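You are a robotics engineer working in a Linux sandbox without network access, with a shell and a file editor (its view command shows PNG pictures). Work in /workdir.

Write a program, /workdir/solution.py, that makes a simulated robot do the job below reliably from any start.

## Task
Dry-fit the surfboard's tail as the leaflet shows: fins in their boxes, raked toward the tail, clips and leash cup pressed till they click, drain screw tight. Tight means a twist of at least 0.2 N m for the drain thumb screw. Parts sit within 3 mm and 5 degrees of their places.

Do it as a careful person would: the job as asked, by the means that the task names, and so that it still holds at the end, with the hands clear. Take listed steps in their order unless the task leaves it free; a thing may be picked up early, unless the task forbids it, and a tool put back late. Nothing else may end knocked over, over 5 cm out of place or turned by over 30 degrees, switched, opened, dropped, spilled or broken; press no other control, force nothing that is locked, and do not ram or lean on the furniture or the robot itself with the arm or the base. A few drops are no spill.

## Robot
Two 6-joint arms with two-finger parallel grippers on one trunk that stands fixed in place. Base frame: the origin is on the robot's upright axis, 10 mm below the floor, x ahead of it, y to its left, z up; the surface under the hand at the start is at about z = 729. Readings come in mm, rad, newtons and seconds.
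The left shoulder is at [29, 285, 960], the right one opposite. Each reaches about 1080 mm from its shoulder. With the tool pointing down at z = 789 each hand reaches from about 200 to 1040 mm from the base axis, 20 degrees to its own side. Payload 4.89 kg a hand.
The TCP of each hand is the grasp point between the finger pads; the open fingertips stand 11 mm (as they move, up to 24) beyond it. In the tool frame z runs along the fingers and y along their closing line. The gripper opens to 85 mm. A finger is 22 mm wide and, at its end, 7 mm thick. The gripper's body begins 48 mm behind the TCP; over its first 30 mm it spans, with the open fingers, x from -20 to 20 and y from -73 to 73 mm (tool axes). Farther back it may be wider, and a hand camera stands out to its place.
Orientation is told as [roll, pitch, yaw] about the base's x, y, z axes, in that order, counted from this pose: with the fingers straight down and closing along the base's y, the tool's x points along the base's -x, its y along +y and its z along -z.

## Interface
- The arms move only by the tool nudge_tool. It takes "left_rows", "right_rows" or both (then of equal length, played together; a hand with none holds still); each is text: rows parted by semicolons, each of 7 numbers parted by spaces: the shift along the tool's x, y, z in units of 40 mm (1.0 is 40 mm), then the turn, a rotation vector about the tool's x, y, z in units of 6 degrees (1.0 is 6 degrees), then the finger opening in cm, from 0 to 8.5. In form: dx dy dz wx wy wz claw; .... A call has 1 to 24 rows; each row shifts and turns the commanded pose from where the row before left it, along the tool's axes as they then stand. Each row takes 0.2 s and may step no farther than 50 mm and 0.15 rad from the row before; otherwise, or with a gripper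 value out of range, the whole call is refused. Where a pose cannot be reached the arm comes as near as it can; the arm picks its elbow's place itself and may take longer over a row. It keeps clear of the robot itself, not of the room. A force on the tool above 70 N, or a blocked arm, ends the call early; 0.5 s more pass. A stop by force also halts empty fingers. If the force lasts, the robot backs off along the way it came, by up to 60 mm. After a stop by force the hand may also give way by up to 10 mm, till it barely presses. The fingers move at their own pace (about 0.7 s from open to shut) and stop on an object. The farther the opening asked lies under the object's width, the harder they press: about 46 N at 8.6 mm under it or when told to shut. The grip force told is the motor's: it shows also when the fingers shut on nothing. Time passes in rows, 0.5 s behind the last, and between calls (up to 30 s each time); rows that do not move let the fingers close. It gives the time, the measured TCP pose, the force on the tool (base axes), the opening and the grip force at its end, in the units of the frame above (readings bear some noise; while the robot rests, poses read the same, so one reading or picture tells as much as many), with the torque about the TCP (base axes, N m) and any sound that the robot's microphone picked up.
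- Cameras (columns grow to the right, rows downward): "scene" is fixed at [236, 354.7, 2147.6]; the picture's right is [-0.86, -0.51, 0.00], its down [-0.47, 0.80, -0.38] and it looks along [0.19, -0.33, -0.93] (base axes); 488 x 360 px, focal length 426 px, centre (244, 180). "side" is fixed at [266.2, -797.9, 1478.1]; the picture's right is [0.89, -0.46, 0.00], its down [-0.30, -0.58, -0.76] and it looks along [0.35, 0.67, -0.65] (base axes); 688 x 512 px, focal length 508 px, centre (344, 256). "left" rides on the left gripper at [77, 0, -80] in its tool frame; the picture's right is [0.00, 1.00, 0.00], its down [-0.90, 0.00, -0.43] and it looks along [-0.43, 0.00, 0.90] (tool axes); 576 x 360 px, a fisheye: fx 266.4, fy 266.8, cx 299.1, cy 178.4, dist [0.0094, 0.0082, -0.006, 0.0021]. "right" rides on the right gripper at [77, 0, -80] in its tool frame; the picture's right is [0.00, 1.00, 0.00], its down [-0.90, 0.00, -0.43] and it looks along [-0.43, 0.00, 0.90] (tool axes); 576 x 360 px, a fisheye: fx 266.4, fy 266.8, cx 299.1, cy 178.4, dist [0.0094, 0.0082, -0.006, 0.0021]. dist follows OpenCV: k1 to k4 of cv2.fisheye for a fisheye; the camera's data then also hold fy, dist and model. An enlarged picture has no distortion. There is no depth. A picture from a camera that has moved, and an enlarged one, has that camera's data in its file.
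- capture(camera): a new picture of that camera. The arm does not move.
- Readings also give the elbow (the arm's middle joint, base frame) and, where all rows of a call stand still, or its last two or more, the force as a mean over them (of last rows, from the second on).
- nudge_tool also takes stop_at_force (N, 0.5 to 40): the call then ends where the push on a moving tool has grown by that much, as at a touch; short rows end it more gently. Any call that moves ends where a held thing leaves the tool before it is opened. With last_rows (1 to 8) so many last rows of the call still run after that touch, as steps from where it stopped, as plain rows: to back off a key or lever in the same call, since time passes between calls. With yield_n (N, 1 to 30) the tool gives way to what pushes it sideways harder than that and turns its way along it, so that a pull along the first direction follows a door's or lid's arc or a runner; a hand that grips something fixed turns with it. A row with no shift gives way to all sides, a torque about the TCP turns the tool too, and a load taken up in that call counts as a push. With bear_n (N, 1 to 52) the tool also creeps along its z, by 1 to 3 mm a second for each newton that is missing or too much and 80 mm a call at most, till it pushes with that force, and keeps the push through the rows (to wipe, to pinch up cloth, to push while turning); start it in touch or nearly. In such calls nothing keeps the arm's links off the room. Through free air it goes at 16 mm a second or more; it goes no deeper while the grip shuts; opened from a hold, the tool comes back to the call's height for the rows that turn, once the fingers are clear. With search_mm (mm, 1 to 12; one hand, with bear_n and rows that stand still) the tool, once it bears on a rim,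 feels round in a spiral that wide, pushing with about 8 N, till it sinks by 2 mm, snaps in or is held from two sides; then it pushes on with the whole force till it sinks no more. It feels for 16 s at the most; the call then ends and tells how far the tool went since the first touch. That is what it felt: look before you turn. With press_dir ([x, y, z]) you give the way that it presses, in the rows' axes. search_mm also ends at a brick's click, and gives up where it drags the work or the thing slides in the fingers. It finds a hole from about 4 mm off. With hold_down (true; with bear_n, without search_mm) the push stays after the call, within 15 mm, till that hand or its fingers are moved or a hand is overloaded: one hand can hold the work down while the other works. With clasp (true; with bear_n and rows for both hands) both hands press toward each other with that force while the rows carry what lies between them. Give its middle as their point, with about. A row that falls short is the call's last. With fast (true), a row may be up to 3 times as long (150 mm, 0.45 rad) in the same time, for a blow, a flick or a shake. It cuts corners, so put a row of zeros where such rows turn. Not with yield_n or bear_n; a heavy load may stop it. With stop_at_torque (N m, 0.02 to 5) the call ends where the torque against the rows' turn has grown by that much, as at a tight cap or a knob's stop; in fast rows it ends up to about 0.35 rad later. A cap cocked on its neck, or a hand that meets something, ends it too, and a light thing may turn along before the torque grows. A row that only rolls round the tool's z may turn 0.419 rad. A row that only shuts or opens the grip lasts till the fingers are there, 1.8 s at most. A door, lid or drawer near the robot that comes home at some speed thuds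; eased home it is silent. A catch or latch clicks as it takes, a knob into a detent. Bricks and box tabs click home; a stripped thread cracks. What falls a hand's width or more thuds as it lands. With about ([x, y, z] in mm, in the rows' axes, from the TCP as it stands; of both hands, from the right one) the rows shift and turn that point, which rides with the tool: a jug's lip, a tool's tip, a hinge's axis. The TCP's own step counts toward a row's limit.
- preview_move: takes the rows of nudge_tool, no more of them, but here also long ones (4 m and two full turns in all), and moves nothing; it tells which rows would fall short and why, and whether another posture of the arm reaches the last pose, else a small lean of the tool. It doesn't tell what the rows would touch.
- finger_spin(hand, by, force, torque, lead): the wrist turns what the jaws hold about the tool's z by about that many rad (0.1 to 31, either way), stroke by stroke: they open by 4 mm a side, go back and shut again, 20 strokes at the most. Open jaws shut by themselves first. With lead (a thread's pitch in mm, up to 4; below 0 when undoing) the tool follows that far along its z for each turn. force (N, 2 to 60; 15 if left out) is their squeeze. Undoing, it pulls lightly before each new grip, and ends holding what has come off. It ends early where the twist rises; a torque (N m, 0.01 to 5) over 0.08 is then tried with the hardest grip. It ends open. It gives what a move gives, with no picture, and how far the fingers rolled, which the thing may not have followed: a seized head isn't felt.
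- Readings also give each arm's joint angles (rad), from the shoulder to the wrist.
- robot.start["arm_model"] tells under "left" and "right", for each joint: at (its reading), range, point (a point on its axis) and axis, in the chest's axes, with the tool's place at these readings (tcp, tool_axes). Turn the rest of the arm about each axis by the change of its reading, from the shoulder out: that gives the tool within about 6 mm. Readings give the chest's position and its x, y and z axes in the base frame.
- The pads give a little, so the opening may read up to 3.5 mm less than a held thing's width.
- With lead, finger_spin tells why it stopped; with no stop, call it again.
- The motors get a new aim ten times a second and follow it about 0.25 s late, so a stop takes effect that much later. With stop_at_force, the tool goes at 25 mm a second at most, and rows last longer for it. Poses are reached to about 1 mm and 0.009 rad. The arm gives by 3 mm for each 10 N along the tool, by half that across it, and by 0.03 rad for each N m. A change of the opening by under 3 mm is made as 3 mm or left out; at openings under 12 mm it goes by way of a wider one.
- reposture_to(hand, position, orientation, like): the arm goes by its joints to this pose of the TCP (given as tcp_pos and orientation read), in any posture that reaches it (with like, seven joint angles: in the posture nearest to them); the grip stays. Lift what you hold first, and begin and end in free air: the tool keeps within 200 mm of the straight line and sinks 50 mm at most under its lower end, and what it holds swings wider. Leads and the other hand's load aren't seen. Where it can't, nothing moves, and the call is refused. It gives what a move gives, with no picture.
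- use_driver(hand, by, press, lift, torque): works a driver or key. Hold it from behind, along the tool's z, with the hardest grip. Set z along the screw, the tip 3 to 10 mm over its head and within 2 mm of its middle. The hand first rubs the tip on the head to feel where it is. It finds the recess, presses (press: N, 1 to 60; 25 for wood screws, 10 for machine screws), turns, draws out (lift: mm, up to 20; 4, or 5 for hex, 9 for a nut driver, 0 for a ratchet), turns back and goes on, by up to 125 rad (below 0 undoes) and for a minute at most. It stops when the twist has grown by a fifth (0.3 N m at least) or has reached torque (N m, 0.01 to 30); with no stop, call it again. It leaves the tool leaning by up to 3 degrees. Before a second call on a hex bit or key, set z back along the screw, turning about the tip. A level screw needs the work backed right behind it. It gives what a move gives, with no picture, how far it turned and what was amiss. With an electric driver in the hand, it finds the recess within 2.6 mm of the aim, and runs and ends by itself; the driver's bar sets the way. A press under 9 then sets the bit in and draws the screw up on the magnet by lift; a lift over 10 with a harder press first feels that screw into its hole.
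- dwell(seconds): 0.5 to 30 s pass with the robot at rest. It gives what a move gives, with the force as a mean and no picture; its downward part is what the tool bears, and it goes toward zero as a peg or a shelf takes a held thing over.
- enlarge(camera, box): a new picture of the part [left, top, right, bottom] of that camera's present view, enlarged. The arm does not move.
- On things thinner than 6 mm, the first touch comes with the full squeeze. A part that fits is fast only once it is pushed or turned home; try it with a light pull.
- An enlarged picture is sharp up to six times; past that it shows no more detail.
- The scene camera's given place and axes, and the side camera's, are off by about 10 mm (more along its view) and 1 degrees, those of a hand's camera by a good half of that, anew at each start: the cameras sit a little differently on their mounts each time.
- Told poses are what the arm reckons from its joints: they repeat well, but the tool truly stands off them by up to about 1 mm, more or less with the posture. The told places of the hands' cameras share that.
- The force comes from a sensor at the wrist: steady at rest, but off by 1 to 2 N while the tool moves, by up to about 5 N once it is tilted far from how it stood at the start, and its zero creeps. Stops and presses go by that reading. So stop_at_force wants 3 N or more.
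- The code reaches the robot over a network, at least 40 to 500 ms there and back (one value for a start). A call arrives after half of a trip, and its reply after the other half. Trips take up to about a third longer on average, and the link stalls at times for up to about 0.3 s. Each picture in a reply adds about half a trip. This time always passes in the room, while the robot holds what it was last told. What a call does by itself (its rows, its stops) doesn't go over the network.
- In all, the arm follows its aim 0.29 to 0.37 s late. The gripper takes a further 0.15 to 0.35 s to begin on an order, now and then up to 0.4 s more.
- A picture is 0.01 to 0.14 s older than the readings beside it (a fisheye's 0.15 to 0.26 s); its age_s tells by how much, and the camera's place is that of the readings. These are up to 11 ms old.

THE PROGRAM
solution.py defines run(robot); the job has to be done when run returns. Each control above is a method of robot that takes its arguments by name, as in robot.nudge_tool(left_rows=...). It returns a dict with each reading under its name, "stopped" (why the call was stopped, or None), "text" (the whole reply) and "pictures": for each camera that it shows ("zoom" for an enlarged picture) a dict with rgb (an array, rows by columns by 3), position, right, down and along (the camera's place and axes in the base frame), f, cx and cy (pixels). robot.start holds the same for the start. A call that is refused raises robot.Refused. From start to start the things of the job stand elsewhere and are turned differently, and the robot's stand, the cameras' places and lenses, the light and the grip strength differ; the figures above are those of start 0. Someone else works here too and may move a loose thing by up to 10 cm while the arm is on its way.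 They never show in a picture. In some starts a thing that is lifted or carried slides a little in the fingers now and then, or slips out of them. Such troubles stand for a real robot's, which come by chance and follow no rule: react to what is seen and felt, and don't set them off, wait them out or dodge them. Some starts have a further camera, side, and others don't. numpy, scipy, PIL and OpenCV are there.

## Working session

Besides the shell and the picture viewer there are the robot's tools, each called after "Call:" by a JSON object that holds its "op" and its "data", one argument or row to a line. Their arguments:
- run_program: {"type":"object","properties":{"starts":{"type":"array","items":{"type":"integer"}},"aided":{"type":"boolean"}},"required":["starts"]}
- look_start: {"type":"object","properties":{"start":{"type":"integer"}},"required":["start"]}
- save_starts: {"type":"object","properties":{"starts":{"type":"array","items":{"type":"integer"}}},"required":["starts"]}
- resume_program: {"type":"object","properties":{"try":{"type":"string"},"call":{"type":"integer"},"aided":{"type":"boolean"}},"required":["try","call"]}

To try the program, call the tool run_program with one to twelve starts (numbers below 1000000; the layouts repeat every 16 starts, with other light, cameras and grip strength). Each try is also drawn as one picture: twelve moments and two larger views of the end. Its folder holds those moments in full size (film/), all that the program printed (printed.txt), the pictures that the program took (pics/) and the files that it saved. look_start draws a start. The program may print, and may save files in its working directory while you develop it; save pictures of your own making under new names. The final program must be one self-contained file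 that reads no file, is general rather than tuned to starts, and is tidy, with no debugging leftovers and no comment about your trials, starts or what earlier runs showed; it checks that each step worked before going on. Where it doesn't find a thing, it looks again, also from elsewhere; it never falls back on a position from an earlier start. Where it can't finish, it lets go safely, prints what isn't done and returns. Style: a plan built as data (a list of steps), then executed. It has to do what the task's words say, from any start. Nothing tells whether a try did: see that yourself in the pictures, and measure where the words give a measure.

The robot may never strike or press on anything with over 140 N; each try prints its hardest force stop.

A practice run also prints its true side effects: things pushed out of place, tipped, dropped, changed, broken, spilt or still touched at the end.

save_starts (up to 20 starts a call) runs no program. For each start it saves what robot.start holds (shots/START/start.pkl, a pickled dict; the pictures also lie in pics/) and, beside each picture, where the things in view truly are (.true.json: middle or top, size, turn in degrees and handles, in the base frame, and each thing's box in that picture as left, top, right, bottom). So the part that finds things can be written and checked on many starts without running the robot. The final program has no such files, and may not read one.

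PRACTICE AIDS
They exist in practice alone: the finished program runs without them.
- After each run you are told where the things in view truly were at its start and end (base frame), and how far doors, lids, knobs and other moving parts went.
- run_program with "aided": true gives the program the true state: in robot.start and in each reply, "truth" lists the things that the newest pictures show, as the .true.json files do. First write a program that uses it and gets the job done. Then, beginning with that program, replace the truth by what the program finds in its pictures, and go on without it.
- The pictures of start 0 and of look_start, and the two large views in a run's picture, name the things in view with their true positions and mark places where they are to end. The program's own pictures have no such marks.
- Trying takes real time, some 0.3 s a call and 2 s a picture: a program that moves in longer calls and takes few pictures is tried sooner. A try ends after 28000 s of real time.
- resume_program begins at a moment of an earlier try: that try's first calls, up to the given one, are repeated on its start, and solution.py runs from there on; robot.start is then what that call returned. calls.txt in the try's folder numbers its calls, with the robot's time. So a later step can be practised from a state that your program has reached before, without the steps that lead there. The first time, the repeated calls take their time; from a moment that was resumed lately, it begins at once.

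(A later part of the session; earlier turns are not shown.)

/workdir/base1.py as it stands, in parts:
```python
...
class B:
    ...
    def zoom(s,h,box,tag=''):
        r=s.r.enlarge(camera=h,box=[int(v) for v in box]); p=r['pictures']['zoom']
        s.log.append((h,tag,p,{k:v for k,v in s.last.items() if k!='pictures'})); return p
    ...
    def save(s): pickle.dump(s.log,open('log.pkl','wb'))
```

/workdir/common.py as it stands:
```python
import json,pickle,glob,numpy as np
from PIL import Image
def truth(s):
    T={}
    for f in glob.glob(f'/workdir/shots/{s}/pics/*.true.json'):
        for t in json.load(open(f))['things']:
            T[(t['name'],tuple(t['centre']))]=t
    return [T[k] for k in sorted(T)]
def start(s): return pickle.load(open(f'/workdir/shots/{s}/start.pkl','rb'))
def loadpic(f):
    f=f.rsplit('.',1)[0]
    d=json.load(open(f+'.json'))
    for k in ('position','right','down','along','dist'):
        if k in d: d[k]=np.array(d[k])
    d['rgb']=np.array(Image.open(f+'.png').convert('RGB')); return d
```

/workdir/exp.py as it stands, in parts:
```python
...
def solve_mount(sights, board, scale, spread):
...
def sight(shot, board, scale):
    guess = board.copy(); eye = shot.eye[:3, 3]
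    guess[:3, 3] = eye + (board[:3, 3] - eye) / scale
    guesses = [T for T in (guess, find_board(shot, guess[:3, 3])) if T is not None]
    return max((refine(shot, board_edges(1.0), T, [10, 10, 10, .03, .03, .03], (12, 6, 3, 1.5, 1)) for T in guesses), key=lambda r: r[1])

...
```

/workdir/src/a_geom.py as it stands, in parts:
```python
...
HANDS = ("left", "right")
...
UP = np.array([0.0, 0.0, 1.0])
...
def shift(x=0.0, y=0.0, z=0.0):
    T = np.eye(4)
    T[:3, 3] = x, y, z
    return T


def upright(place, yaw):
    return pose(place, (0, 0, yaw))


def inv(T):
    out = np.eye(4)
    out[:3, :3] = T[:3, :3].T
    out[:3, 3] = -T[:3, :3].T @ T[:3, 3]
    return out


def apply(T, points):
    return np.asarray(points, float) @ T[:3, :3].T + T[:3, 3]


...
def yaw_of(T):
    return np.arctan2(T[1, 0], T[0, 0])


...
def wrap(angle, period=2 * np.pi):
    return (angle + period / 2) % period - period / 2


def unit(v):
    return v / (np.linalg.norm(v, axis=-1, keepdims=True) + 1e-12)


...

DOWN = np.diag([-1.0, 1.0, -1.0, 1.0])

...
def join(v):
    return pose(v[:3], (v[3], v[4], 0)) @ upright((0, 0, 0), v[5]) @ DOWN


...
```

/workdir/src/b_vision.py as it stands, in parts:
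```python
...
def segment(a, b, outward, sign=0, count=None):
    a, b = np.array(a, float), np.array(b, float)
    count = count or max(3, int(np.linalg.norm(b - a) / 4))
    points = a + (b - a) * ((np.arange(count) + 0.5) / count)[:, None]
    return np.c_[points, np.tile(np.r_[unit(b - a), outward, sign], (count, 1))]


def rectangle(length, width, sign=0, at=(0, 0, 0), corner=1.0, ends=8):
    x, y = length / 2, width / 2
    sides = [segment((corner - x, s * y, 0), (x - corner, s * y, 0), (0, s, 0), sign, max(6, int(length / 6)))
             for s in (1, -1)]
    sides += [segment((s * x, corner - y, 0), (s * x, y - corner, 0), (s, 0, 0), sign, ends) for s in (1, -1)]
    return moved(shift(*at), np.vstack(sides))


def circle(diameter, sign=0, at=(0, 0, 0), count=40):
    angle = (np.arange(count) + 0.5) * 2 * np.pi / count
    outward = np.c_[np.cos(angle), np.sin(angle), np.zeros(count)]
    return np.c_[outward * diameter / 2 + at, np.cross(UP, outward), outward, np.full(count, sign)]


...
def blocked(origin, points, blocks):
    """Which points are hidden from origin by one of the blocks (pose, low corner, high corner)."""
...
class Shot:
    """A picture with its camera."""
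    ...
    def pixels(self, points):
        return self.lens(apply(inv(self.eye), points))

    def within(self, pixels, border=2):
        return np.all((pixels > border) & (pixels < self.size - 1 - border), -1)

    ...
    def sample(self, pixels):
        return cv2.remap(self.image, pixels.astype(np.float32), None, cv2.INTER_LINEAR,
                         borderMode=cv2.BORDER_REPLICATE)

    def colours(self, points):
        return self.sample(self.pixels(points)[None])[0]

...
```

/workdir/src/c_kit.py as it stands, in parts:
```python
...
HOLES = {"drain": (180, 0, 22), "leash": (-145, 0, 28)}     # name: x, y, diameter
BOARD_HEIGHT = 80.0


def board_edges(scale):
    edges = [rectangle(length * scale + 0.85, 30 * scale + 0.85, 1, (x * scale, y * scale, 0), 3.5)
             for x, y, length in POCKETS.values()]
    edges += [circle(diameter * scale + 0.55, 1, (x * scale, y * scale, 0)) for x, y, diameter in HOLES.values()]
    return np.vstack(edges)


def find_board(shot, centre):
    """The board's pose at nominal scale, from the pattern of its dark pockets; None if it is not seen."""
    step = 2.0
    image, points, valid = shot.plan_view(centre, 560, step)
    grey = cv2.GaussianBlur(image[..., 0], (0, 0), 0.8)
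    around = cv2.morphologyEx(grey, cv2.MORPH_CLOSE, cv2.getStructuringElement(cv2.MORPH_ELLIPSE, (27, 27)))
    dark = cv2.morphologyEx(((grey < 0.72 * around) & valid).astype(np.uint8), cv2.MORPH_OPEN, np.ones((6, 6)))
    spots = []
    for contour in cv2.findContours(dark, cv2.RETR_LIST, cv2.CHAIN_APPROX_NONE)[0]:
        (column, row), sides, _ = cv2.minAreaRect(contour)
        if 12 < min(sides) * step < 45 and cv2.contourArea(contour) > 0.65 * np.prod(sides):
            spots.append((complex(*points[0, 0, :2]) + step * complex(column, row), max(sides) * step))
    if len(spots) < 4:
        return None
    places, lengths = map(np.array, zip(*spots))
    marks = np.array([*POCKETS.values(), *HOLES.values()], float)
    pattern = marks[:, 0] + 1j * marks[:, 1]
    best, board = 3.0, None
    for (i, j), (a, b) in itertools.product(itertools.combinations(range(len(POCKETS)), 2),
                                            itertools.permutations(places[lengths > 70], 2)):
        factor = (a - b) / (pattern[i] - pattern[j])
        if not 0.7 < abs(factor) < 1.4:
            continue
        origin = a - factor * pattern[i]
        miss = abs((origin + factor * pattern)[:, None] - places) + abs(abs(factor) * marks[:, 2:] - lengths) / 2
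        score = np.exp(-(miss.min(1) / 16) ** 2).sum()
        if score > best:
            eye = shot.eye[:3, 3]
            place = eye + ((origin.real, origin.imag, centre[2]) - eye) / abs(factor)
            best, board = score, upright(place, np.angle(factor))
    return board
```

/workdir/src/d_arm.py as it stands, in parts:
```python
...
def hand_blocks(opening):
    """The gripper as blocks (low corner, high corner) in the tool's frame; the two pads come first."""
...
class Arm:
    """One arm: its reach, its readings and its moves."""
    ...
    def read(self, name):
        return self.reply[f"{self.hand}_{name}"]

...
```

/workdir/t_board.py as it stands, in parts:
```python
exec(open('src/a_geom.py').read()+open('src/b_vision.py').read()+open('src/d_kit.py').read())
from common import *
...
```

View /workdir/v/m.png

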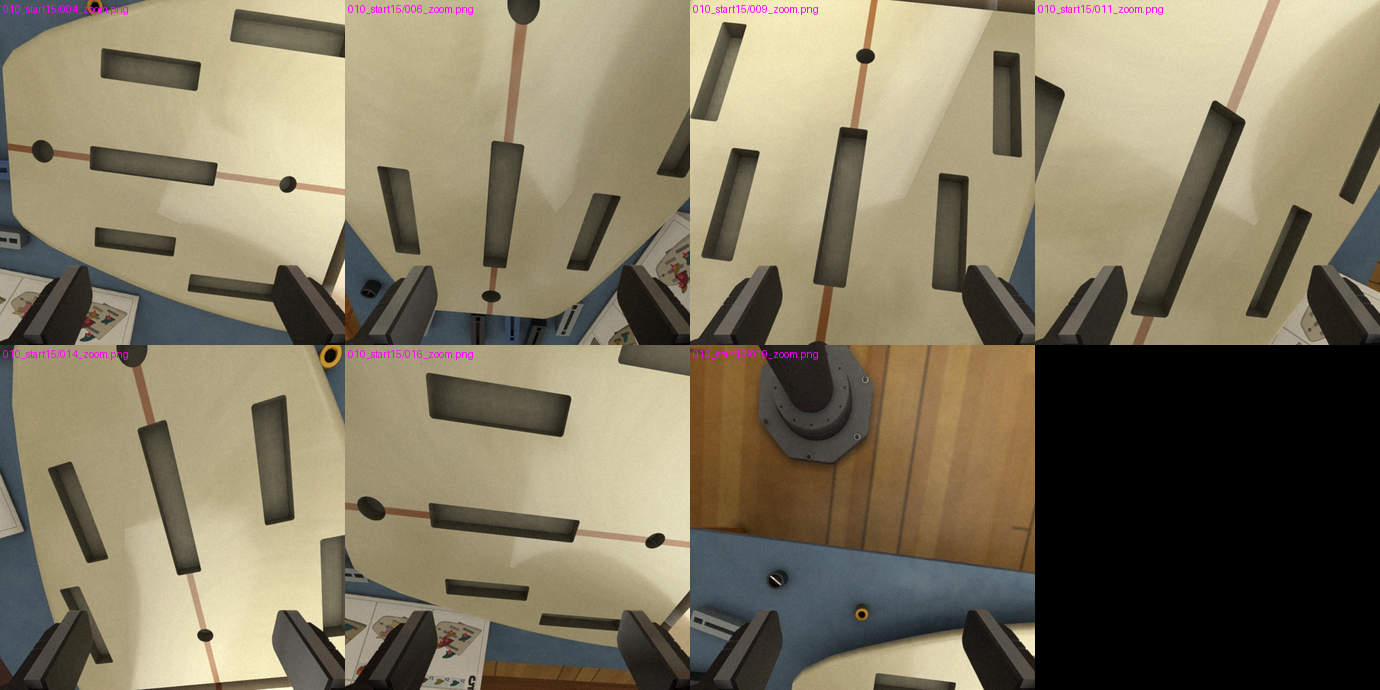

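Call:
{"op": "run_program", "data": {
  "starts": [0,2,3,6,13,15]
}}

```text
start 0: the program crashed; ended at 56 s after 30 calls; force stops 0; side effects: none; picture: runs/011_start0/film.png
truly, at the start (base frame, mm): long fin box middle [717.0, -176.0, 742.0], turned -99.0 degrees; keel fin middle [767.0, -476.0, 829.0], turned 71.0 degrees; short fin box middle [582.0, -120.0, 742.0], turned -104.0 degrees; small side fin middle [563.0, -405.0, 799.0], turned 71.0 degrees; short fin box middle [836.0, -208.0, 742.0], turned -103.0 degrees; small side fin middle [614.0, -423.0, 799.0], turned 71.0 degrees; medium fin box middle [777.0, -218.0, 742.0], turned -95.0 degrees; large side fin middle [665.0, -442.0, 809.0], turned 71.0 degrees; medium fin box middle [652.0, -201.0, 742.0], turned -106.0 degrees; large side fin middle [716.0, -460.0, 809.0], turned 71.0 degrees; drain collar middle [534.0, -110.0, 742.0], turned -125.0 degrees; lock clip middle [412.0, -450.0, 752.0], turned -99.0 degrees; lock clip middle [421.0, -399.0, 752.0], turned -99.0 degrees; lock clip middle [429.0, -347.0, 752.0], turned -99.0 degrees; lock clip middle [437.0, -296.0, 752.0], turned -99.0 degrees; lock clip middle [445.0, -244.0, 752.0], turned -99.0 degrees
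truly, at the end (base frame, mm): long fin box middle [717.0, -176.0, 742.0], turned -99.0 degrees; keel fin middle [767.0, -476.0, 829.0], turned 71.0 degrees; short fin box middle [582.0, -120.0, 742.0], turned -104.0 degrees; small side fin middle [563.0, -405.0, 799.0], turned 71.0 degrees; short fin box middle [836.0, -208.0, 742.0], turned -103.0 degrees; small side fin middle [614.0, -423.0, 799.0], turned 71.0 degrees; medium fin box middle [777.0, -218.0, 742.0], turned -95.0 degrees; large side fin middle [665.0, -442.0, 809.0], turned 71.0 degrees; medium fin box middle [652.0, -201.0, 742.0], turned -106.0 degrees; large side fin middle [716.0, -460.0, 809.0], turned 71.0 degrees; drain collar middle [534.0, -110.0, 742.0], turned -125.0 degrees; lock clip middle [412.0, -450.0, 752.0], turned -99.0 degrees; lock clip middle [421.0, -399.0, 752.0], turned -99.0 degrees; lock clip middle [429.0, -347.0, 752.0], turned -99.0 degrees; lock clip middle [437.0, -296.0, 752.0], turned -99.0 degrees; lock clip middle [445.0, -244.0, 752.0], turned -99.0 degrees
L [1. 1. 1. 1. 1. 1.] [ 3.85 -0.48  1.4 ] [727.72 116.86 812.28] 1.0415 0.32
R [1. 1. 1.] [-6.98  1.99  0.17] [729.19 116.19 811.94] 1.0414 0.43
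Traceback (most recent call last):
  File "solution.py", line 536, in run
    pickle.dump(log, open('log.pkl', 'wb'))
    ~~~~~~~~~~~^^^^^^^^^^^^^^^^^^^^^^^^^^^^
_pickle.PicklingError: Can't pickle <class '<run_path>.Shot'>: import of module '<run_path>' failed

start 2: the program crashed; ended at 56 s after 31 calls; force stops 0; side effects: none; picture: runs/011_start2/film.png
truly, at the start (base frame, mm): long fin box middle [860.0, -38.0, 739.0], turned -90.0 degrees; keel fin middle [1000.0, -284.0, 820.0], turned 89.0 degrees; short fin box middle [716.0, 65.0, 739.0], turned -99.0 degrees; small side fin middle [799.0, -281.0, 792.0], turned 89.0 degrees; short fin box middle [980.0, 18.0, 739.0], turned -93.0 degrees; small side fin middle [849.0, -282.0, 792.0], turned 89.0 degrees; medium fin box middle [913.0, -15.0, 739.0], turned -88.0 degrees; large side fin middle [899.0, -284.0, 801.0], turned 89.0 degrees; medium fin box middle [804.0, -45.0, 739.0], turned -80.0 degrees; large side fin middle [949.0, -285.0, 801.0], turned 89.0 degrees; drain collar middle [592.0, 108.0, 739.0], turned -93.0 degrees; lock clip middle [639.0, -346.0, 749.0], turned -97.0 degrees; lock clip middle [645.0, -299.0, 749.0], turned -97.0 degrees; lock clip middle [651.0, -251.0, 749.0], turned -97.0 degrees; lock clip middle [658.0, -203.0, 749.0], turned -97.0 degrees; lock clip middle [664.0, -156.0, 749.0], turned -97.0 degrees
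truly, at the end (base frame, mm): long fin box middle [860.0, -38.0, 739.0], turned -90.0 degrees; keel fin middle [1000.0, -284.0, 820.0], turned 89.0 degrees; short fin box middle [716.0, 65.0, 739.0], turned -99.0 degrees; small side fin middle [799.0, -281.0, 792.0], turned 89.0 degrees; short fin box middle [980.0, 18.0, 739.0], turned -93.0 degrees; small side fin middle [849.0, -282.0, 792.0], turned 89.0 degrees; medium fin box middle [913.0, -15.0, 739.0], turned -88.0 degrees; large side fin middle [899.0, -284.0, 801.0], turned 89.0 degrees; medium fin box middle [804.0, -45.0, 739.0], turned -80.0 degrees; large side fin middle [949.0, -285.0, 801.0], turned 89.0 degrees; drain collar middle [592.0, 108.0, 739.0], turned -93.0 degrees; lock clip middle [639.0, -346.0, 749.0], turned -97.0 degrees; lock clip middle [645.0, -299.0, 749.0], turned -97.0 degrees; lock clip middle [651.0, -251.0, 749.0], turned -97.0 degrees; lock clip middle [658.0, -203.0, 749.0], turned -97.0 degrees; lock clip middle [664.0, -156.0, 749.0], turned -97.0 degrees
L [1. 1. 1. 1. 1. 1.] [-2.05 -3.12 -6.77] [784.12 313.13 805.19] 0.9646 0.47
R [1. 1. 1.] [-0.22 -5.73  1.37] [784.32 312.6  804.69] 0.9646 0.37
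Traceback (most recent call last):
  File "solution.py", line 536, in run
    pickle.dump(log, open('log.pkl', 'wb'))
    ~~~~~~~~~~~^^^^^^^^^^^^^^^^^^^^^^^^^^^^
_pickle.PicklingError: Can't pickle <class '<run_path>.Shot'>: import of module '<run_path>' failed

start 3: the program crashed; ended at 58 s after 31 calls; force stops 0; side effects: none; picture: runs/011_start3/film.png
truly, at the start (base frame, mm): long fin box middle [724.0, 12.0, 724.0], turned -91.0 degrees; keel fin middle [852.0, -210.0, 810.0], turned 101.0 degrees; short fin box middle [563.0, 4.0, 724.0], turned -79.0 degrees; small side fin middle [641.0, -250.0, 780.0], turned 101.0 degrees; short fin box middle [837.0, 15.0, 724.0], turned -81.0 degrees; small side fin middle [694.0, -240.0, 780.0], turned 101.0 degrees; medium fin box middle [785.0, 25.0, 724.0], turned -83.0 degrees; large side fin middle [747.0, -231.0, 790.0], turned 101.0 degrees; medium fin box middle [660.0, -30.0, 724.0], turned -85.0 degrees; large side fin middle [800.0, -221.0, 790.0], turned 101.0 degrees; drain collar middle [458.0, 240.0, 724.0], turned -69.0 degrees; lock clip middle [523.0, -268.0, 734.0], turned -82.0 degrees; lock clip middle [516.0, -216.0, 734.0], turned -82.0 degrees; lock clip middle [508.0, -165.0, 734.0], turned -82.0 degrees; lock clip middle [500.0, -114.0, 734.0], turned -82.0 degrees; lock clip middle [493.0, -63.0, 734.0], turned -82.0 degrees
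truly, at the end (base frame, mm): long fin box middle [724.0, 12.0, 724.0], turned -91.0 degrees; keel fin middle [852.0, -210.0, 810.0], turned 101.0 degrees; short fin box middle [563.0, 4.0, 724.0], turned -79.0 degrees; small side fin middle [641.0, -250.0, 780.0], turned 101.0 degrees; short fin box middle [837.0, 15.0, 724.0], turned -81.0 degrees; small side fin middle [694.0, -240.0, 780.0], turned 101.0 degrees; medium fin box middle [785.0, 25.0, 724.0], turned -83.0 degrees; large side fin middle [747.0, -231.0, 790.0], turned 101.0 degrees; medium fin box middle [660.0, -30.0, 724.0], turned -85.0 degrees; large side fin middle [800.0, -221.0, 790.0], turned 101.0 degrees; drain collar middle [458.0, 240.0, 724.0], turned -69.0 degrees; lock clip middle [523.0, -268.0, 734.0], turned -82.0 degrees; lock clip middle [516.0, -216.0, 734.0], turned -82.0 degrees; lock clip middle [508.0, -165.0, 734.0], turned -82.0 degrees; lock clip middle [500.0, -114.0, 734.0], turned -82.0 degrees; lock clip middle [493.0, -63.0, 734.0], turned -82.0 degrees
L [0.97 1.   1.   1.   1.   1.  ] [-8.99  1.5  -2.03] [639.77 339.39 793.93] 1.0368 0.59
R [1. 1. 1.] [ 3.16 -1.04 -6.88] [639.73 340.9  794.26] 1.0368 0.49
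Traceback (most recent call last):
  File "solution.py", line 536, in run
    pickle.dump(log, open('log.pkl', 'wb'))
    ~~~~~~~~~~~^^^^^^^^^^^^^^^^^^^^^^^^^^^^
_pickle.PicklingError: Can't pickle <class '<run_path>.Shot'>: import of module '<run_path>' failed

start 6: the program crashed; ended at 60 s after 30 calls; force stops 0; side effects: none; picture: runs/011_start6/film.png
truly, at the start (base frame, mm): long fin box middle [730.0, -178.0, 732.0], turned -102.0 degrees; keel fin middle [778.0, -459.0, 814.0], turned 71.0 degrees; short fin box middle [587.0, -209.0, 732.0], turned -103.0 degrees; small side fin middle [583.0, -391.0, 785.0], turned 71.0 degrees; short fin box middle [860.0, -192.0, 732.0], turned -106.0 degrees; small side fin middle [632.0, -408.0, 785.0], turned 71.0 degrees; medium fin box middle [783.0, -157.0, 732.0], turned -103.0 degrees; large side fin middle [680.0, -427.0, 795.0], turned 71.0 degrees; medium fin box middle [684.0, -151.0, 732.0], turned -104.0 degrees; large side fin middle [729.0, -444.0, 795.0], turned 71.0 degrees; drain collar middle [528.0, 0.0, 732.0], turned -101.0 degrees; lock clip middle [469.0, -456.0, 741.0], turned -103.0 degrees; lock clip middle [481.0, -408.0, 741.0], turned -103.0 degrees; lock clip middle [492.0, -359.0, 741.0], turned -103.0 degrees; lock clip middle [504.0, -311.0, 741.0], turned -103.0 degrees; lock clip middle [515.0, -263.0, 741.0], turned -103.0 degrees
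truly, at the end (base frame, mm): long fin box middle [730.0, -178.0, 732.0], turned -102.0 degrees; keel fin middle [778.0, -459.0, 814.0], turned 71.0 degrees; short fin box middle [587.0, -209.0, 732.0], turned -103.0 degrees; small side fin middle [583.0, -391.0, 785.0], turned 71.0 degrees; short fin box middle [860.0, -192.0, 732.0], turned -106.0 degrees; small side fin middle [632.0, -408.0, 785.0], turned 71.0 degrees; medium fin box middle [783.0, -157.0, 732.0], turned -103.0 degrees; large side fin middle [680.0, -427.0, 795.0], turned 71.0 degrees; medium fin box middle [684.0, -151.0, 732.0], turned -104.0 degrees; large side fin middle [729.0, -444.0, 795.0], turned 71.0 degrees; drain collar middle [528.0, 0.0, 732.0], turned -101.0 degrees; lock clip middle [469.0, -456.0, 741.0], turned -103.0 degrees; lock clip middle [481.0, -408.0, 741.0], turned -103.0 degrees; lock clip middle [492.0, -359.0, 741.0], turned -103.0 degrees; lock clip middle [504.0, -311.0, 741.0], turned -103.0 degrees; lock clip middle [515.0, -263.0, 741.0], turned -103.0 degrees
L [1. 1. 1. 1. 1. 1.] [-3.98  4.41 -5.38] [749.69 122.29 798.13] 0.9834 0.32
R [1. 1. 1.] [ 3.99 -4.56  0.96] [749.21 123.41 798.55] 0.9834 0.40
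Traceback (most recent call last):
  File "solution.py", line 536, in run
    pickle.dump(log, open('log.pkl', 'wb'))
    ~~~~~~~~~~~^^^^^^^^^^^^^^^^^^^^^^^^^^^^
_pickle.PicklingError: Can't pickle <class '<run_path>.Shot'>: import of module '<run_path>' failed

start 13: the program crashed; ended at 58 s after 30 calls; force stops 0; side effects: none; picture: runs/011_start13/film.png
truly, at the start (base frame, mm): long fin box middle [720.0, -236.0, 741.0], turned -96.0 degrees; keel fin middle [749.0, -545.0, 825.0], turned 57.0 degrees; short fin box middle [593.0, -199.0, 741.0], turned -101.0 degrees; small side fin middle [575.0, -430.0, 796.0], turned 57.0 degrees; short fin box middle [831.0, -274.0, 741.0], turned -101.0 degrees; small side fin middle [619.0, -459.0, 796.0], turned 57.0 degrees; medium fin box middle [780.0, -244.0, 741.0], turned -100.0 degrees; large side fin middle [661.0, -489.0, 806.0], turned 57.0 degrees; medium fin box middle [637.0, -244.0, 741.0], turned -103.0 degrees; large side fin middle [705.0, -518.0, 806.0], turned 57.0 degrees; drain collar middle [553.0, -50.0, 741.0], turned -133.0 degrees; lock clip middle [462.0, -499.0, 751.0], turned -101.0 degrees; lock clip middle [472.0, -450.0, 751.0], turned -101.0 degrees; lock clip middle [482.0, -401.0, 751.0], turned -101.0 degrees; lock clip middle [492.0, -352.0, 751.0], turned -101.0 degrees; lock clip middle [502.0, -303.0, 751.0], turned -101.0 degrees
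truly, at the end (base frame, mm): long fin box middle [720.0, -236.0, 741.0], turned -96.0 degrees; keel fin middle [749.0, -545.0, 825.0], turned 57.0 degrees; short fin box middle [593.0, -199.0, 741.0], turned -101.0 degrees; small side fin middle [575.0, -430.0, 796.0], turned 57.0 degrees; short fin box middle [831.0, -274.0, 741.0], turned -101.0 degrees; small side fin middle [619.0, -459.0, 796.0], turned 57.0 degrees; medium fin box middle [780.0, -244.0, 741.0], turned -100.0 degrees; large side fin middle [661.0, -489.0, 806.0], turned 57.0 degrees; medium fin box middle [637.0, -244.0, 741.0], turned -103.0 degrees; large side fin middle [705.0, -518.0, 806.0], turned 57.0 degrees; drain collar middle [553.0, -50.0, 741.0], turned -133.0 degrees; lock clip middle [462.0, -499.0, 751.0], turned -101.0 degrees; lock clip middle [472.0, -450.0, 751.0], turned -101.0 degrees; lock clip middle [482.0, -401.0, 751.0], turned -101.0 degrees; lock clip middle [492.0, -352.0, 751.0], turned -101.0 degrees; lock clip middle [502.0, -303.0, 751.0], turned -101.0 degrees
L [1. 1. 1. 1. 1. 1.] [-1.22 -0.91  2.29] [740.5   94.57 809.08] 1.0020 0.23
R [1. 1. 1.] [  0.47   0.11 -15.5 ] [740.76  94.28 808.47] 1.0020 0.45
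Traceback (most recent call last):
  File "solution.py", line 536, in run
    pickle.dump(log, open('log.pkl', 'wb'))
    ~~~~~~~~~~~^^^^^^^^^^^^^^^^^^^^^^^^^^^^
_pickle.PicklingError: Can't pickle <class '<run_path>.Shot'>: import of module '<run_path>' failed

start 15: the program crashed; ended at 55 s after 31 calls; force stops 0; side effects: none; picture: runs/011_start15/film.png
truly, at the start (base frame, mm): long fin box middle [827.0, -16.0, 736.0], turned -91.0 degrees; keel fin middle [849.0, -339.0, 814.0], turned 96.0 degrees; short fin box middle [657.0, -19.0, 736.0], turned -112.0 degrees; small side fin middle [655.0, -361.0, 787.0], turned 96.0 degrees; short fin box middle [934.0, -16.0, 736.0], turned -97.0 degrees; small side fin middle [704.0, -356.0, 787.0], turned 96.0 degrees; medium fin box middle [871.0, -97.0, 736.0], turned -99.0 degrees; large side fin middle [752.0, -352.0, 796.0], turned 96.0 degrees; medium fin box middle [756.0, -64.0, 736.0], turned -96.0 degrees; large side fin middle [801.0, -346.0, 796.0], turned 96.0 degrees; drain collar middle [632.0, 191.0, 736.0], turned -127.0 degrees; lock clip middle [527.0, -350.0, 745.0], turned -100.0 degrees; lock clip middle [535.0, -304.0, 745.0], turned -100.0 degrees; lock clip middle [543.0, -258.0, 745.0], turned -100.0 degrees; lock clip middle [551.0, -212.0, 745.0], turned -100.0 degrees; lock clip middle [560.0, -165.0, 745.0], turned -100.0 degrees
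truly, at the end (base frame, mm): long fin box middle [827.0, -16.0, 736.0], turned -91.0 degrees; keel fin middle [849.0, -339.0, 814.0], turned 96.0 degrees; short fin box middle [657.0, -19.0, 736.0], turned -112.0 degrees; small side fin middle [655.0, -361.0, 787.0], turned 96.0 degrees; short fin box middle [934.0, -16.0, 736.0], turned -97.0 degrees; small side fin middle [704.0, -356.0, 787.0], turned 96.0 degrees; medium fin box middle [871.0, -97.0, 736.0], turned -99.0 degrees; large side fin middle [752.0, -352.0, 796.0], turned 96.0 degrees; medium fin box middle [756.0, -64.0, 736.0], turned -96.0 degrees; large side fin middle [801.0, -346.0, 796.0], turned 96.0 degrees; drain collar middle [632.0, 191.0, 736.0], turned -127.0 degrees; lock clip middle [527.0, -350.0, 745.0], turned -100.0 degrees; lock clip middle [535.0, -304.0, 745.0], turned -100.0 degrees; lock clip middle [543.0, -258.0, 745.0], turned -100.0 degrees; lock clip middle [551.0, -212.0, 745.0], turned -100.0 degrees; lock clip middle [560.0, -165.0, 745.0], turned -100.0 degrees
L [1. 1. 1. 1. 1. 1.] [-4.37  1.18  2.72] [819.08 262.69 800.17] 0.9409 0.43
R [1. 1. 1.] [ 4.31 -2.69  5.3 ] [819.2  262.18 800.3 ] 0.9409 0.31
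Traceback (most recent call last):
  File "solution.py", line 536, in run
    pickle.dump(log, open('log.pkl', 'wb'))
    ~~~~~~~~~~~^^^^^^^^^^^^^^^^^^^^^^^^^^^^
_pickle.PicklingError: Can't pickle <class '<run_path>.Shot'>: import of module '<run_path>' failed
```

```bash
cd /workdir && cat > off1.py <<'E'
import glob
exec(''.join(open(f).read() for f in sorted(glob.glob('src/[a-d]_*.py')))+open('exp.py').read())
from common import *
out={}
for s in (0,2,3,6,13,15):
    class Rb: start=start(s)
    A={h:Arm(Rb,h) for h in HANDS}; L,R=A['left'],A['right']
    fs=sorted(glob.glob(f'runs/011_start{s}/pics/*zoom.png'))
    def get(a,f):
        p=loadpic(f); sh=Shot(p,a.mount); H=sh.told@inv(a.camera)
        return Shot(p,a.mount,H,[(H,lo-1.5,hi+1.5) for lo,hi in hand_blocks(85)[:9]])
    board = find_board(L.first_shot, np.array([700, 250, 800.])); scale = 1.0
    board, q = sight(L.first_shot, board, scale); board=b0=upright(board[:3,3],yaw_of(board)); S=[]
    for f in fs[:6]:
        sh=get(L,f); S.append((sh,sight(sh,board,scale)[0]))
        L.mount, board, scale, e = solve_mount(S, b0, 1.0, [30, 30, 30, .003, .003, .05, .05])
    S=[]
    for f in fs[7:10]:
        sh=get(R,f); S.append((sh,sight(sh,board,scale)[0]))
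        R.mount, b, sc, e = solve_mount(S, board, scale, [.7, .7, .7, .002, .002, .002, .0005])
    out[s]=dict(board=board,scale=scale,sv=[(f,a.mount,a.camera) for a,f in [(L,fs[6])]+[(R,f) for f in fs[10:]]],cal=[(f,a.mount,a.camera) for a,f in [(L,f) for f in fs[:6]]+[(R,f) for f in fs[7:10]]])
    t=truth(s); print(s,scale,[x['size'][0]/166 for x in t if x['name']=='long fin box'],board[2,3],[x['foot_top_z'] for x in t if x['name'] in('long fin box','keel fin')],[x['foot_top_z'] for x in t if 'clip' in x['name']][0], board[2,3]-80*scale)
pickle.dump(out,open('sv.pkl','wb'))
E
python3 off1.py
cat > dev.py <<'E'
import glob
exec(''.join(open(f).read() for f in sorted(glob.glob('/workdir/src/*.py'))))
from common import *
np.set_printoptions(precision=2,suppress=True,linewidth=200)
def mkshot(f,mount,camera,w=85):
    p=loadpic(f); sh=Shot(p,mount); H=sh.told@inv(camera)
    return Shot(p,mount,H,[(H,lo-1.5,hi+1.5) for lo,hi in hand_blocks(w)[:9]])
def grid(ims,cols,out):
    h=max(i.shape[0] for i in ims);w=max(i.shape[1] for i in ims);cols=min(cols,len(ims))
    M=np.zeros((h*-(-len(ims)//cols),w*cols,3),np.uint8)
    for k,i in enumerate(ims): M[k//cols*h:k//cols*h+i.shape[0],k%cols*w:k%cols*w+i.shape[1]]=np.clip(i,0,255)
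    Image.fromarray(M).save(out)
def plane(sh,T,xs,ys,step,tick=20):
    x,y=np.meshgrid(np.arange(*xs,step),np.arange(*ys,step)); px=sh.pixels(apply(T,np.stack([x,y,0*x],-1)))
    im=(sh.sample(px)*sh.within(px)[...,None]).astype(np.uint8).copy()
    for a in range(-1000,1000,tick):
        for b in range(-1000,1000,tick):
            if xs[0]<=a<xs[1] and ys[0]<=b<ys[1]: cv2.circle(im,(int((a-xs[0])/step),int((b-ys[0])/step)),3 if a%100==0 and b%100==0 else 1,(255,0,255),-1)
    return im
def draw(im,sh,pts,col=(255,0,255),r=1):
    for p in sh.pixels(pts):
        if abs(p).max()<5000: cv2.circle(im,tuple(int(v) for v in np.round(p*16)),16*r,col,-1,cv2.LINE_AA,4)
E
python3 - <<'E'
exec(open('/workdir/dev.py').read())
D=pickle.load(open('sv.pkl','rb'))[13]; s=D['scale'];B=D['board']; tb=B[2,3]-80*s
S=np.diag([s,s,s,1])
ims=[plane(mkshot(*D['cal'][6]),B@S,(-240,300),(-270,270),1.0)]
ims.append(plane(mkshot(*D['sv'][4]),upright((482,-401,tb+20*s),np.radians(78.5))@S,(-200,200),(-200,200),.75))
ims+= [mkshot(*D['sv'][k]).image for k in (1,2,3,4)]
grid(ims,3,'v/m.png')
E
```

```text
0 1.0414584744256228 [1.0421686746987953] 812.2830063749395 [[743.0, 914.0], [729.0, 754.0]] [739.0, 765.0] 728.9663284208897
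2 0.9646974024427661 [0.963855421686747] 805.1872421643354 [[740.0, 899.0], [728.0, 751.0]] [737.0, 761.0] 728.0114499689141
3 1.0368459959733913 [1.036144578313253] 793.9286506406828 [[725.0, 895.0], [712.0, 736.0]] [721.0, 747.0] 710.9809709628115
6 0.983455296008042 [0.9879518072289156] 798.1330447030704 [[733.0, 895.0], [720.0, 743.0]] [729.0, 753.0] 719.456621022427
13 1.0019863589209161 [1.0] 809.0833237205354 [[742.0, 907.0], [729.0, 753.0]] [738.0, 763.0] 728.9244150068621
15 0.9408747939539387 [0.9397590361445783] 800.1725976139606 [[737.0, 891.0], [725.0, 747.0]] [733.0, 756.0] 724.9026140976456
```

View /workdir/v/m.png

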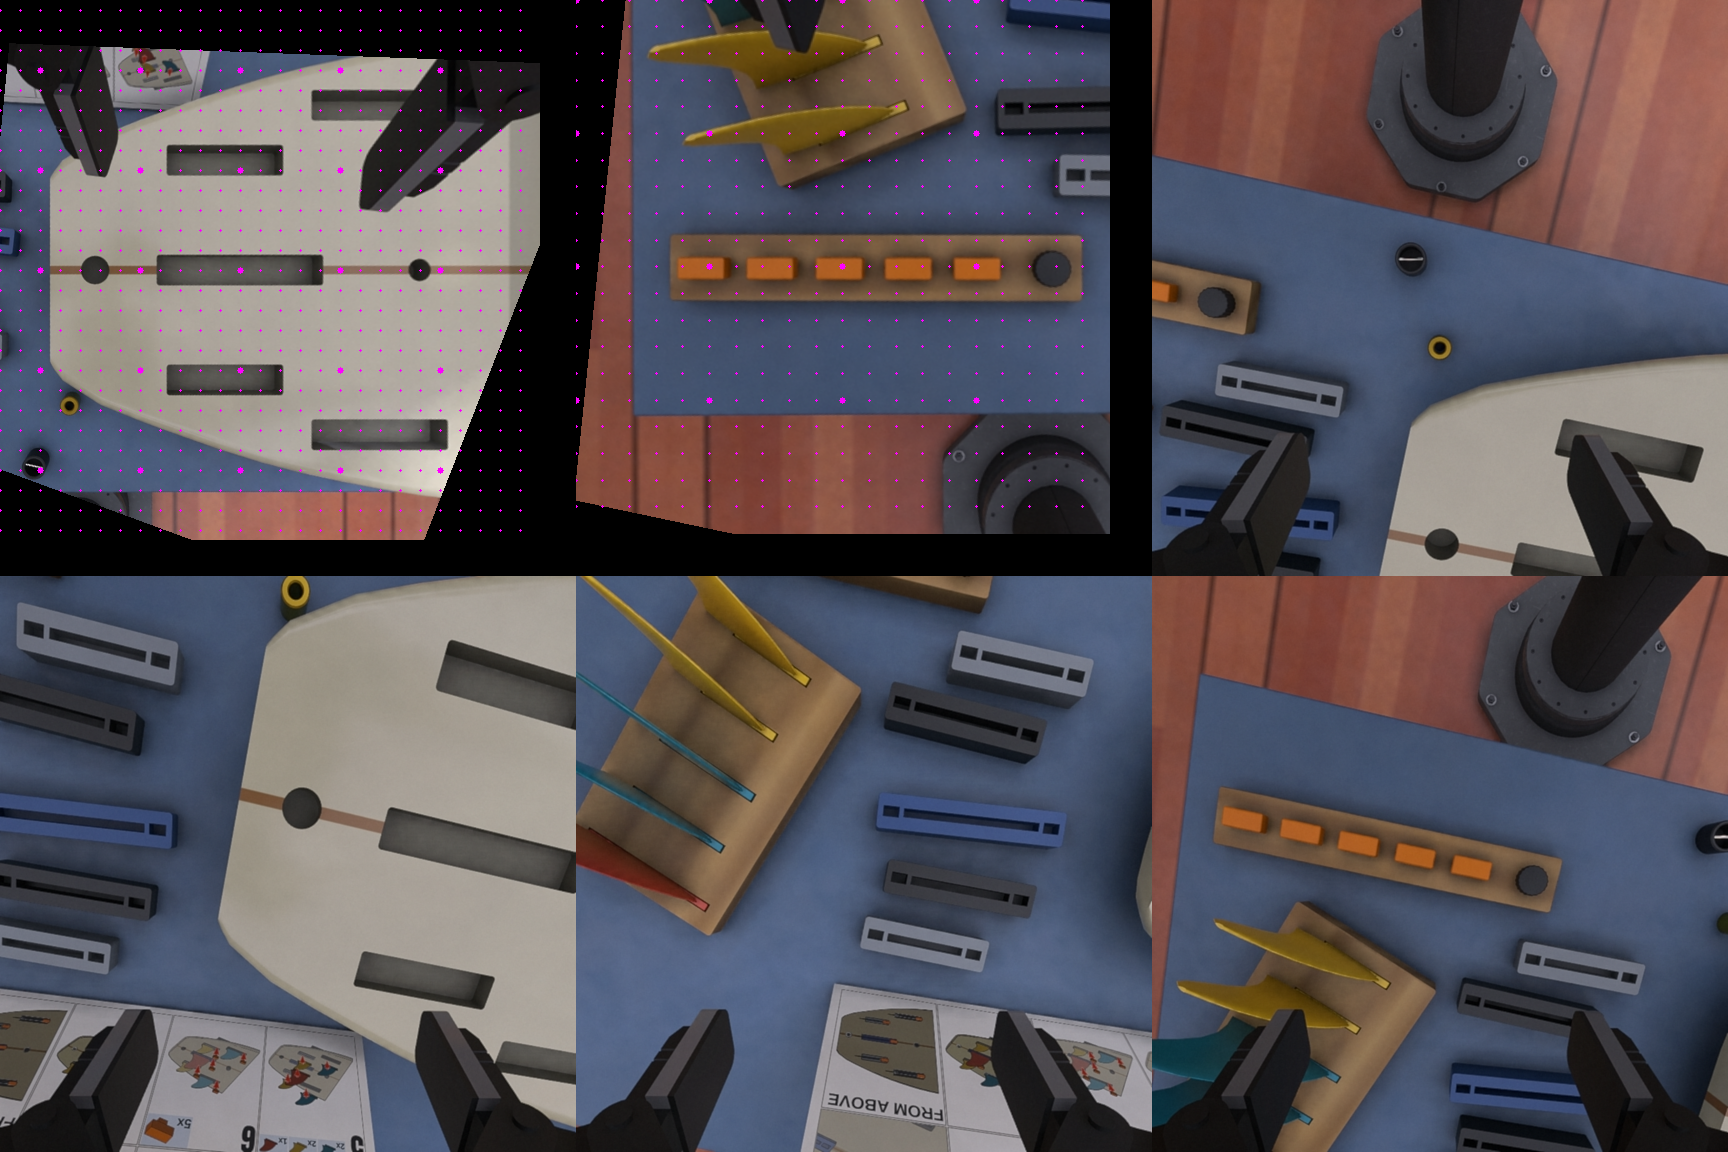

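```bash
cd /workdir && python3 - <<'E'
s=open('src/c_kit.py').read()
s=s.replace('''BOARD_HEIGHT = 80.0
''','''BOARD_HEIGHT = 80.0
BOARD_OUTLINE = np.array([(-190, 92), (-178, 113), (-140, 136), (-60, 169), (0, 189), (100, 212), (400, 250)])
RACK = (150.0, 240.0, 28.0)
RACK_SLOTS = {-104: "small fin", -52: "small fin", 0: "large fin", 52: "large fin", 104: "keel"}
RAIL_HEIGHT = 19.5
FIN_PROFILE = np.array([        # in chords behind the blade's front, and in blade heights
    (0, 0), (.071, .165), (.181, .323), (.294, .451), (.43, .58), (.569, .685), (.65, .75), (.87, .875),
    (1.05, .945), (1.226, .996), (1.295, 1), (1.335, .957), (1.31, .867), (1.093, .593), (.998, .435),
    (.965, .283), (.977, .14), (1, 0)])


class Solid:
    """An upright block, or without a width a cylinder, with rounded edges."""

    def __init__(self, length, width, low, high, rounding):
        half = np.array([length, width or length]) / 2
        self.low, self.high, self.rounding = np.r_[-half, low], np.r_[half, high], rounding
        self.round = not width
        corners = circle(2, count=32)[:, :2] if self.round else np.array([(1, -1), (1, 1), (-1, 1), (-1, -1)])
        self.core = corners * (half - rounding)

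    def silhouette(self, eye):
        r, ends = self.rounding, np.roll(self.core, -1, 0)
        normals = np.cross(np.c_[unit(ends - self.core), 0 * ends[:, 0]], UP)
        front = ((eye[:2] - self.core) * normals[:, :2]).sum(1) > r
        levels = {-1: self.low[2] + r, 1: self.high[2] - r}
        lines = [(np.r_[a, z], np.r_[b, z], normal + way * UP)
                 for way, z in levels.items() for a, b, normal, seen in zip(self.core, ends, normals, front)
                 if seen != ((eye[2] - z) * way > r)]
        lines += [(np.r_[a, levels[-1]], np.r_[a, levels[1]], normals[i] + normals[i - 1])
                  for i, a in enumerate(self.core) if front[i] != front[i - 1]]
        edges = np.vstack([segment(*line) for line in lines])
        normal = unit(np.cross(edges[:, 3:6], edges[:, :3] - eye))
        edges[:, 6:9] = normal * np.sign((normal * edges[:, 6:9]).sum(1, keepdims=True))
        edges[:, :3] += r * edges[:, 6:9]
        return edges

    def points(self, step=4.0):
        points = lattice(self.low, self.high, step)
        if self.round:
            radius = np.linalg.norm(points[:, :2], axis=1, keepdims=True)
            points[:, :2] *= self.high[0] / np.maximum(radius, self.high[0])
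        return points


@dataclass(eq=False)
class Kind:
    """A sort of part.  Its frame lies in the middle of its foot, with z up and x along it."""
    name: str
    solids: list
    depth: float                    # how far it goes into its seat
    hue: tuple = None               # middle and half width in degrees, least saturation
    marks: np.ndarray = field(default_factory=lambda: np.zeros((0, 10)))
    blade: np.ndarray = None        # a fin's outline

    def __post_init__(self):
        self.points = np.vstack([solid.points() for solid in self.solids])
        if self.blade is not None:
            outline = self.blade[:, ::2].astype(np.float32)
            inner = [p for p in lattice(self.blade.min(0), self.blade.max(0), 5.0)
                     if cv2.pointPolygonTest(outline, (p[0], p[2]), False) > 0]
            self.points = np.vstack([self.points, inner, self.rim()[:, :3]])
        self.body = self.solids[-1]

    def rim(self):
        return np.vstack([segment(a, b, np.cross((0, 1, 0), unit(b - a))) for a, b in zip(self.blade, self.blade[1:])])

    def edges(self, eye):
        """The edges that show from eye, which is given in the part's frame."""
        edges = [solid.silhouette(eye) for solid in self.solids]
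        if self.blade is not None:
            tab = edges[0]
            edges = [tab[(tab[:, 2] < self.depth - 1) | (tab[:, 0] > self.blade[0, 0])], self.rim()]
        if unit(eye - self.body.high[2] * UP)[2] > 0.3:
            edges.append(self.marks)
        edges = np.vstack(edges)
        own = [(np.eye(4), self.body.low + 0.2, self.body.high)] if len(self.solids) > 1 else []
        return edges[~(blocked(eye, edges[:, :3], own) & (edges[:, 2] < self.body.low[2]))]

    def coloured(self, colours):
        """Which of the colours could be this part's."""
        if self.hue is None:
            return np.ones(colours.shape[:-1], bool)
        hsv = cv2.cvtColor(colours.reshape(1, -1, 3) / 255, cv2.COLOR_RGB2HSV).reshape(colours.shape)
        return (abs(wrap(hsv[..., 0] - self.hue[0], 360)) < self.hue[1]) & (hsv[..., 1] > self.hue[2])


def make_kit(scale):
    def solid(*sizes):
        return Solid(*np.multiply(sizes, scale))

    def marks(*edges):
        return np.vstack(edges) * np.r_[[scale] * 3, [1] * 7]

    def box(name, length, hue=None):
        sockets = [rectangle(14.1, 9.15, 1, (end * (length / 2 - SOCKET), 0, 24)) for end in (1, -1)]
        return Kind(name, [solid(length, 30, 0, 24, 0.6)], 24 * scale, hue,
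                    marks(rectangle(length - 46, 7.7, 1, (0, 0, 24)), *sockets))

    def fin(name, tab, chord, height, hue):
        u, v = FIN_PROFILE.T
        blade = np.c_[tab / 2 - 10.4 - chord * u, 0 * u, 14 + height * v] * scale
        return Kind(name, [solid(tab, 7, 0, 14, 0.4)], 14 * scale, hue, blade=blade)

    bar = [segment((-9, y, 21), (9, y, 21), (0, np.sign(y), 0), -1, 12) for y in (1.1, -1.1)]
    kinds = [
        box("short box", 116), box("medium box", 136), box("long box", 166, (220, 30, 0.15)),
        fin("small fin", 69, 86, 92, (52, 14, 0.45)), fin("large fin", 89, 104, 112, (180, 35, 0.4)),
        fin("keel", 119, 124, 150, (2, 17, 0.4)),
        Kind("collar", [solid(22, 0, 0, 24, 1.4)], 24 * scale, (48, 20, 0.3),
             marks(circle(20, -1, (0, 0, 24)), circle(12.6, 1, (0, 0, 24)))),
        Kind("cup", [solid(28, 0, 0, 24, 1.4)], 24 * scale, None, marks(circle(22.6, 1, (0, 0, 24)), *bar)),
        Kind("screw", [solid(9.6, 0, 0, 12, 0.8), solid(26.6, 0, 12, 26, 1.0)], 12 * scale),
        Kind("clip", [solid(13.2, 8.2, 0, 10, 0.5), solid(34, 16, 10, 25, 1.8)], 10 * scale, (25, 15, 0.5)),
    ]
    return {kind.name: kind for kind in kinds}
''')
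s=s.replace("RAIL_HEIGHT = 19.5\n","RAIL_HEIGHT = 19.5\nSOCKET = 12.2                   # from a box's end to the middle of its clip socket\n")
open('src/c_kit.py','w').write(s)
s=open('src/b_vision.py').read()
s=s.replace("count = count or max(3, int(np.linalg.norm(b - a) / 4))","count = count or max(1, int(np.linalg.norm(b - a) ** 0.65))")
s=s.replace('''def rectangle(length, width, sign=0, at=(0, 0, 0), corner=1.0, ends=8):
    x, y = length / 2, width / 2
    sides = [segment((corner - x, s * y, 0), (x - corner, s * y, 0), (0, s, 0), sign, max(6, int(length / 6)))
             for s in (1, -1)]
    sides += [segment((s * x, corner - y, 0), (s * x, y - corner, 0), (s, 0, 0), sign, ends) for s in (1, -1)]''','''def rectangle(length, width, sign=0, at=(0, 0, 0), corner=1.0):
    x, y = length / 2, width / 2
    sides = [segment((corner - x, s * y, 0), (x - corner, s * y, 0), (0, s, 0), sign) for s in (1, -1)]
    sides += [segment((s * x, corner - y, 0), (s * x, y - corner, 0), (s, 0, 0), sign, 8) for s in (1, -1)]''')
open('src/b_vision.py','w').write(s)
s=open('src/a_geom.py').read()
s=s.replace('''DOWN = np.diag''','''def lattice(low, high, step):
    """Points, at most step apart, that fill a block."""
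    lines = [np.linspace(a, b, int(np.ceil((b - a) / step)) + 1) for a, b in zip(low, high)]
    return np.stack(np.meshgrid(*lines), -1).reshape(-1, 3)


DOWN = np.diag''')
open('src/a_geom.py','w').write(s)
E
python3 - <<'E'
exec(open('/workdir/dev.py').read())
A=pickle.load(open('sv.pkl','rb'));ims=[]
for st,k in ((3,3),(0,4),(15,3)):
    D=A[st]; s=D['scale'];B=D['board']; tb=B[2,3]-80*s; S=np.diag([s,s,s,1])
    t=[x for x in truth(st) if x['name']=='large side fin'][0]
    T=upright(t['centre'][:2]+[tb+28*s],np.radians(t['yaw']))@shift(29.9*s)
    ims.append(plane(mkshot(*D['sv'][k]),T@S,(-140,140),(-140,141),.5,10))
ims+=[loadpic(f'runs/008_start0/pics/{n}.png')['rgb'] for n in ('045_zoom','047_zoom','067_zoom')]
grid(ims,3,'v/m.png')
E
```

```text
(no output)
```

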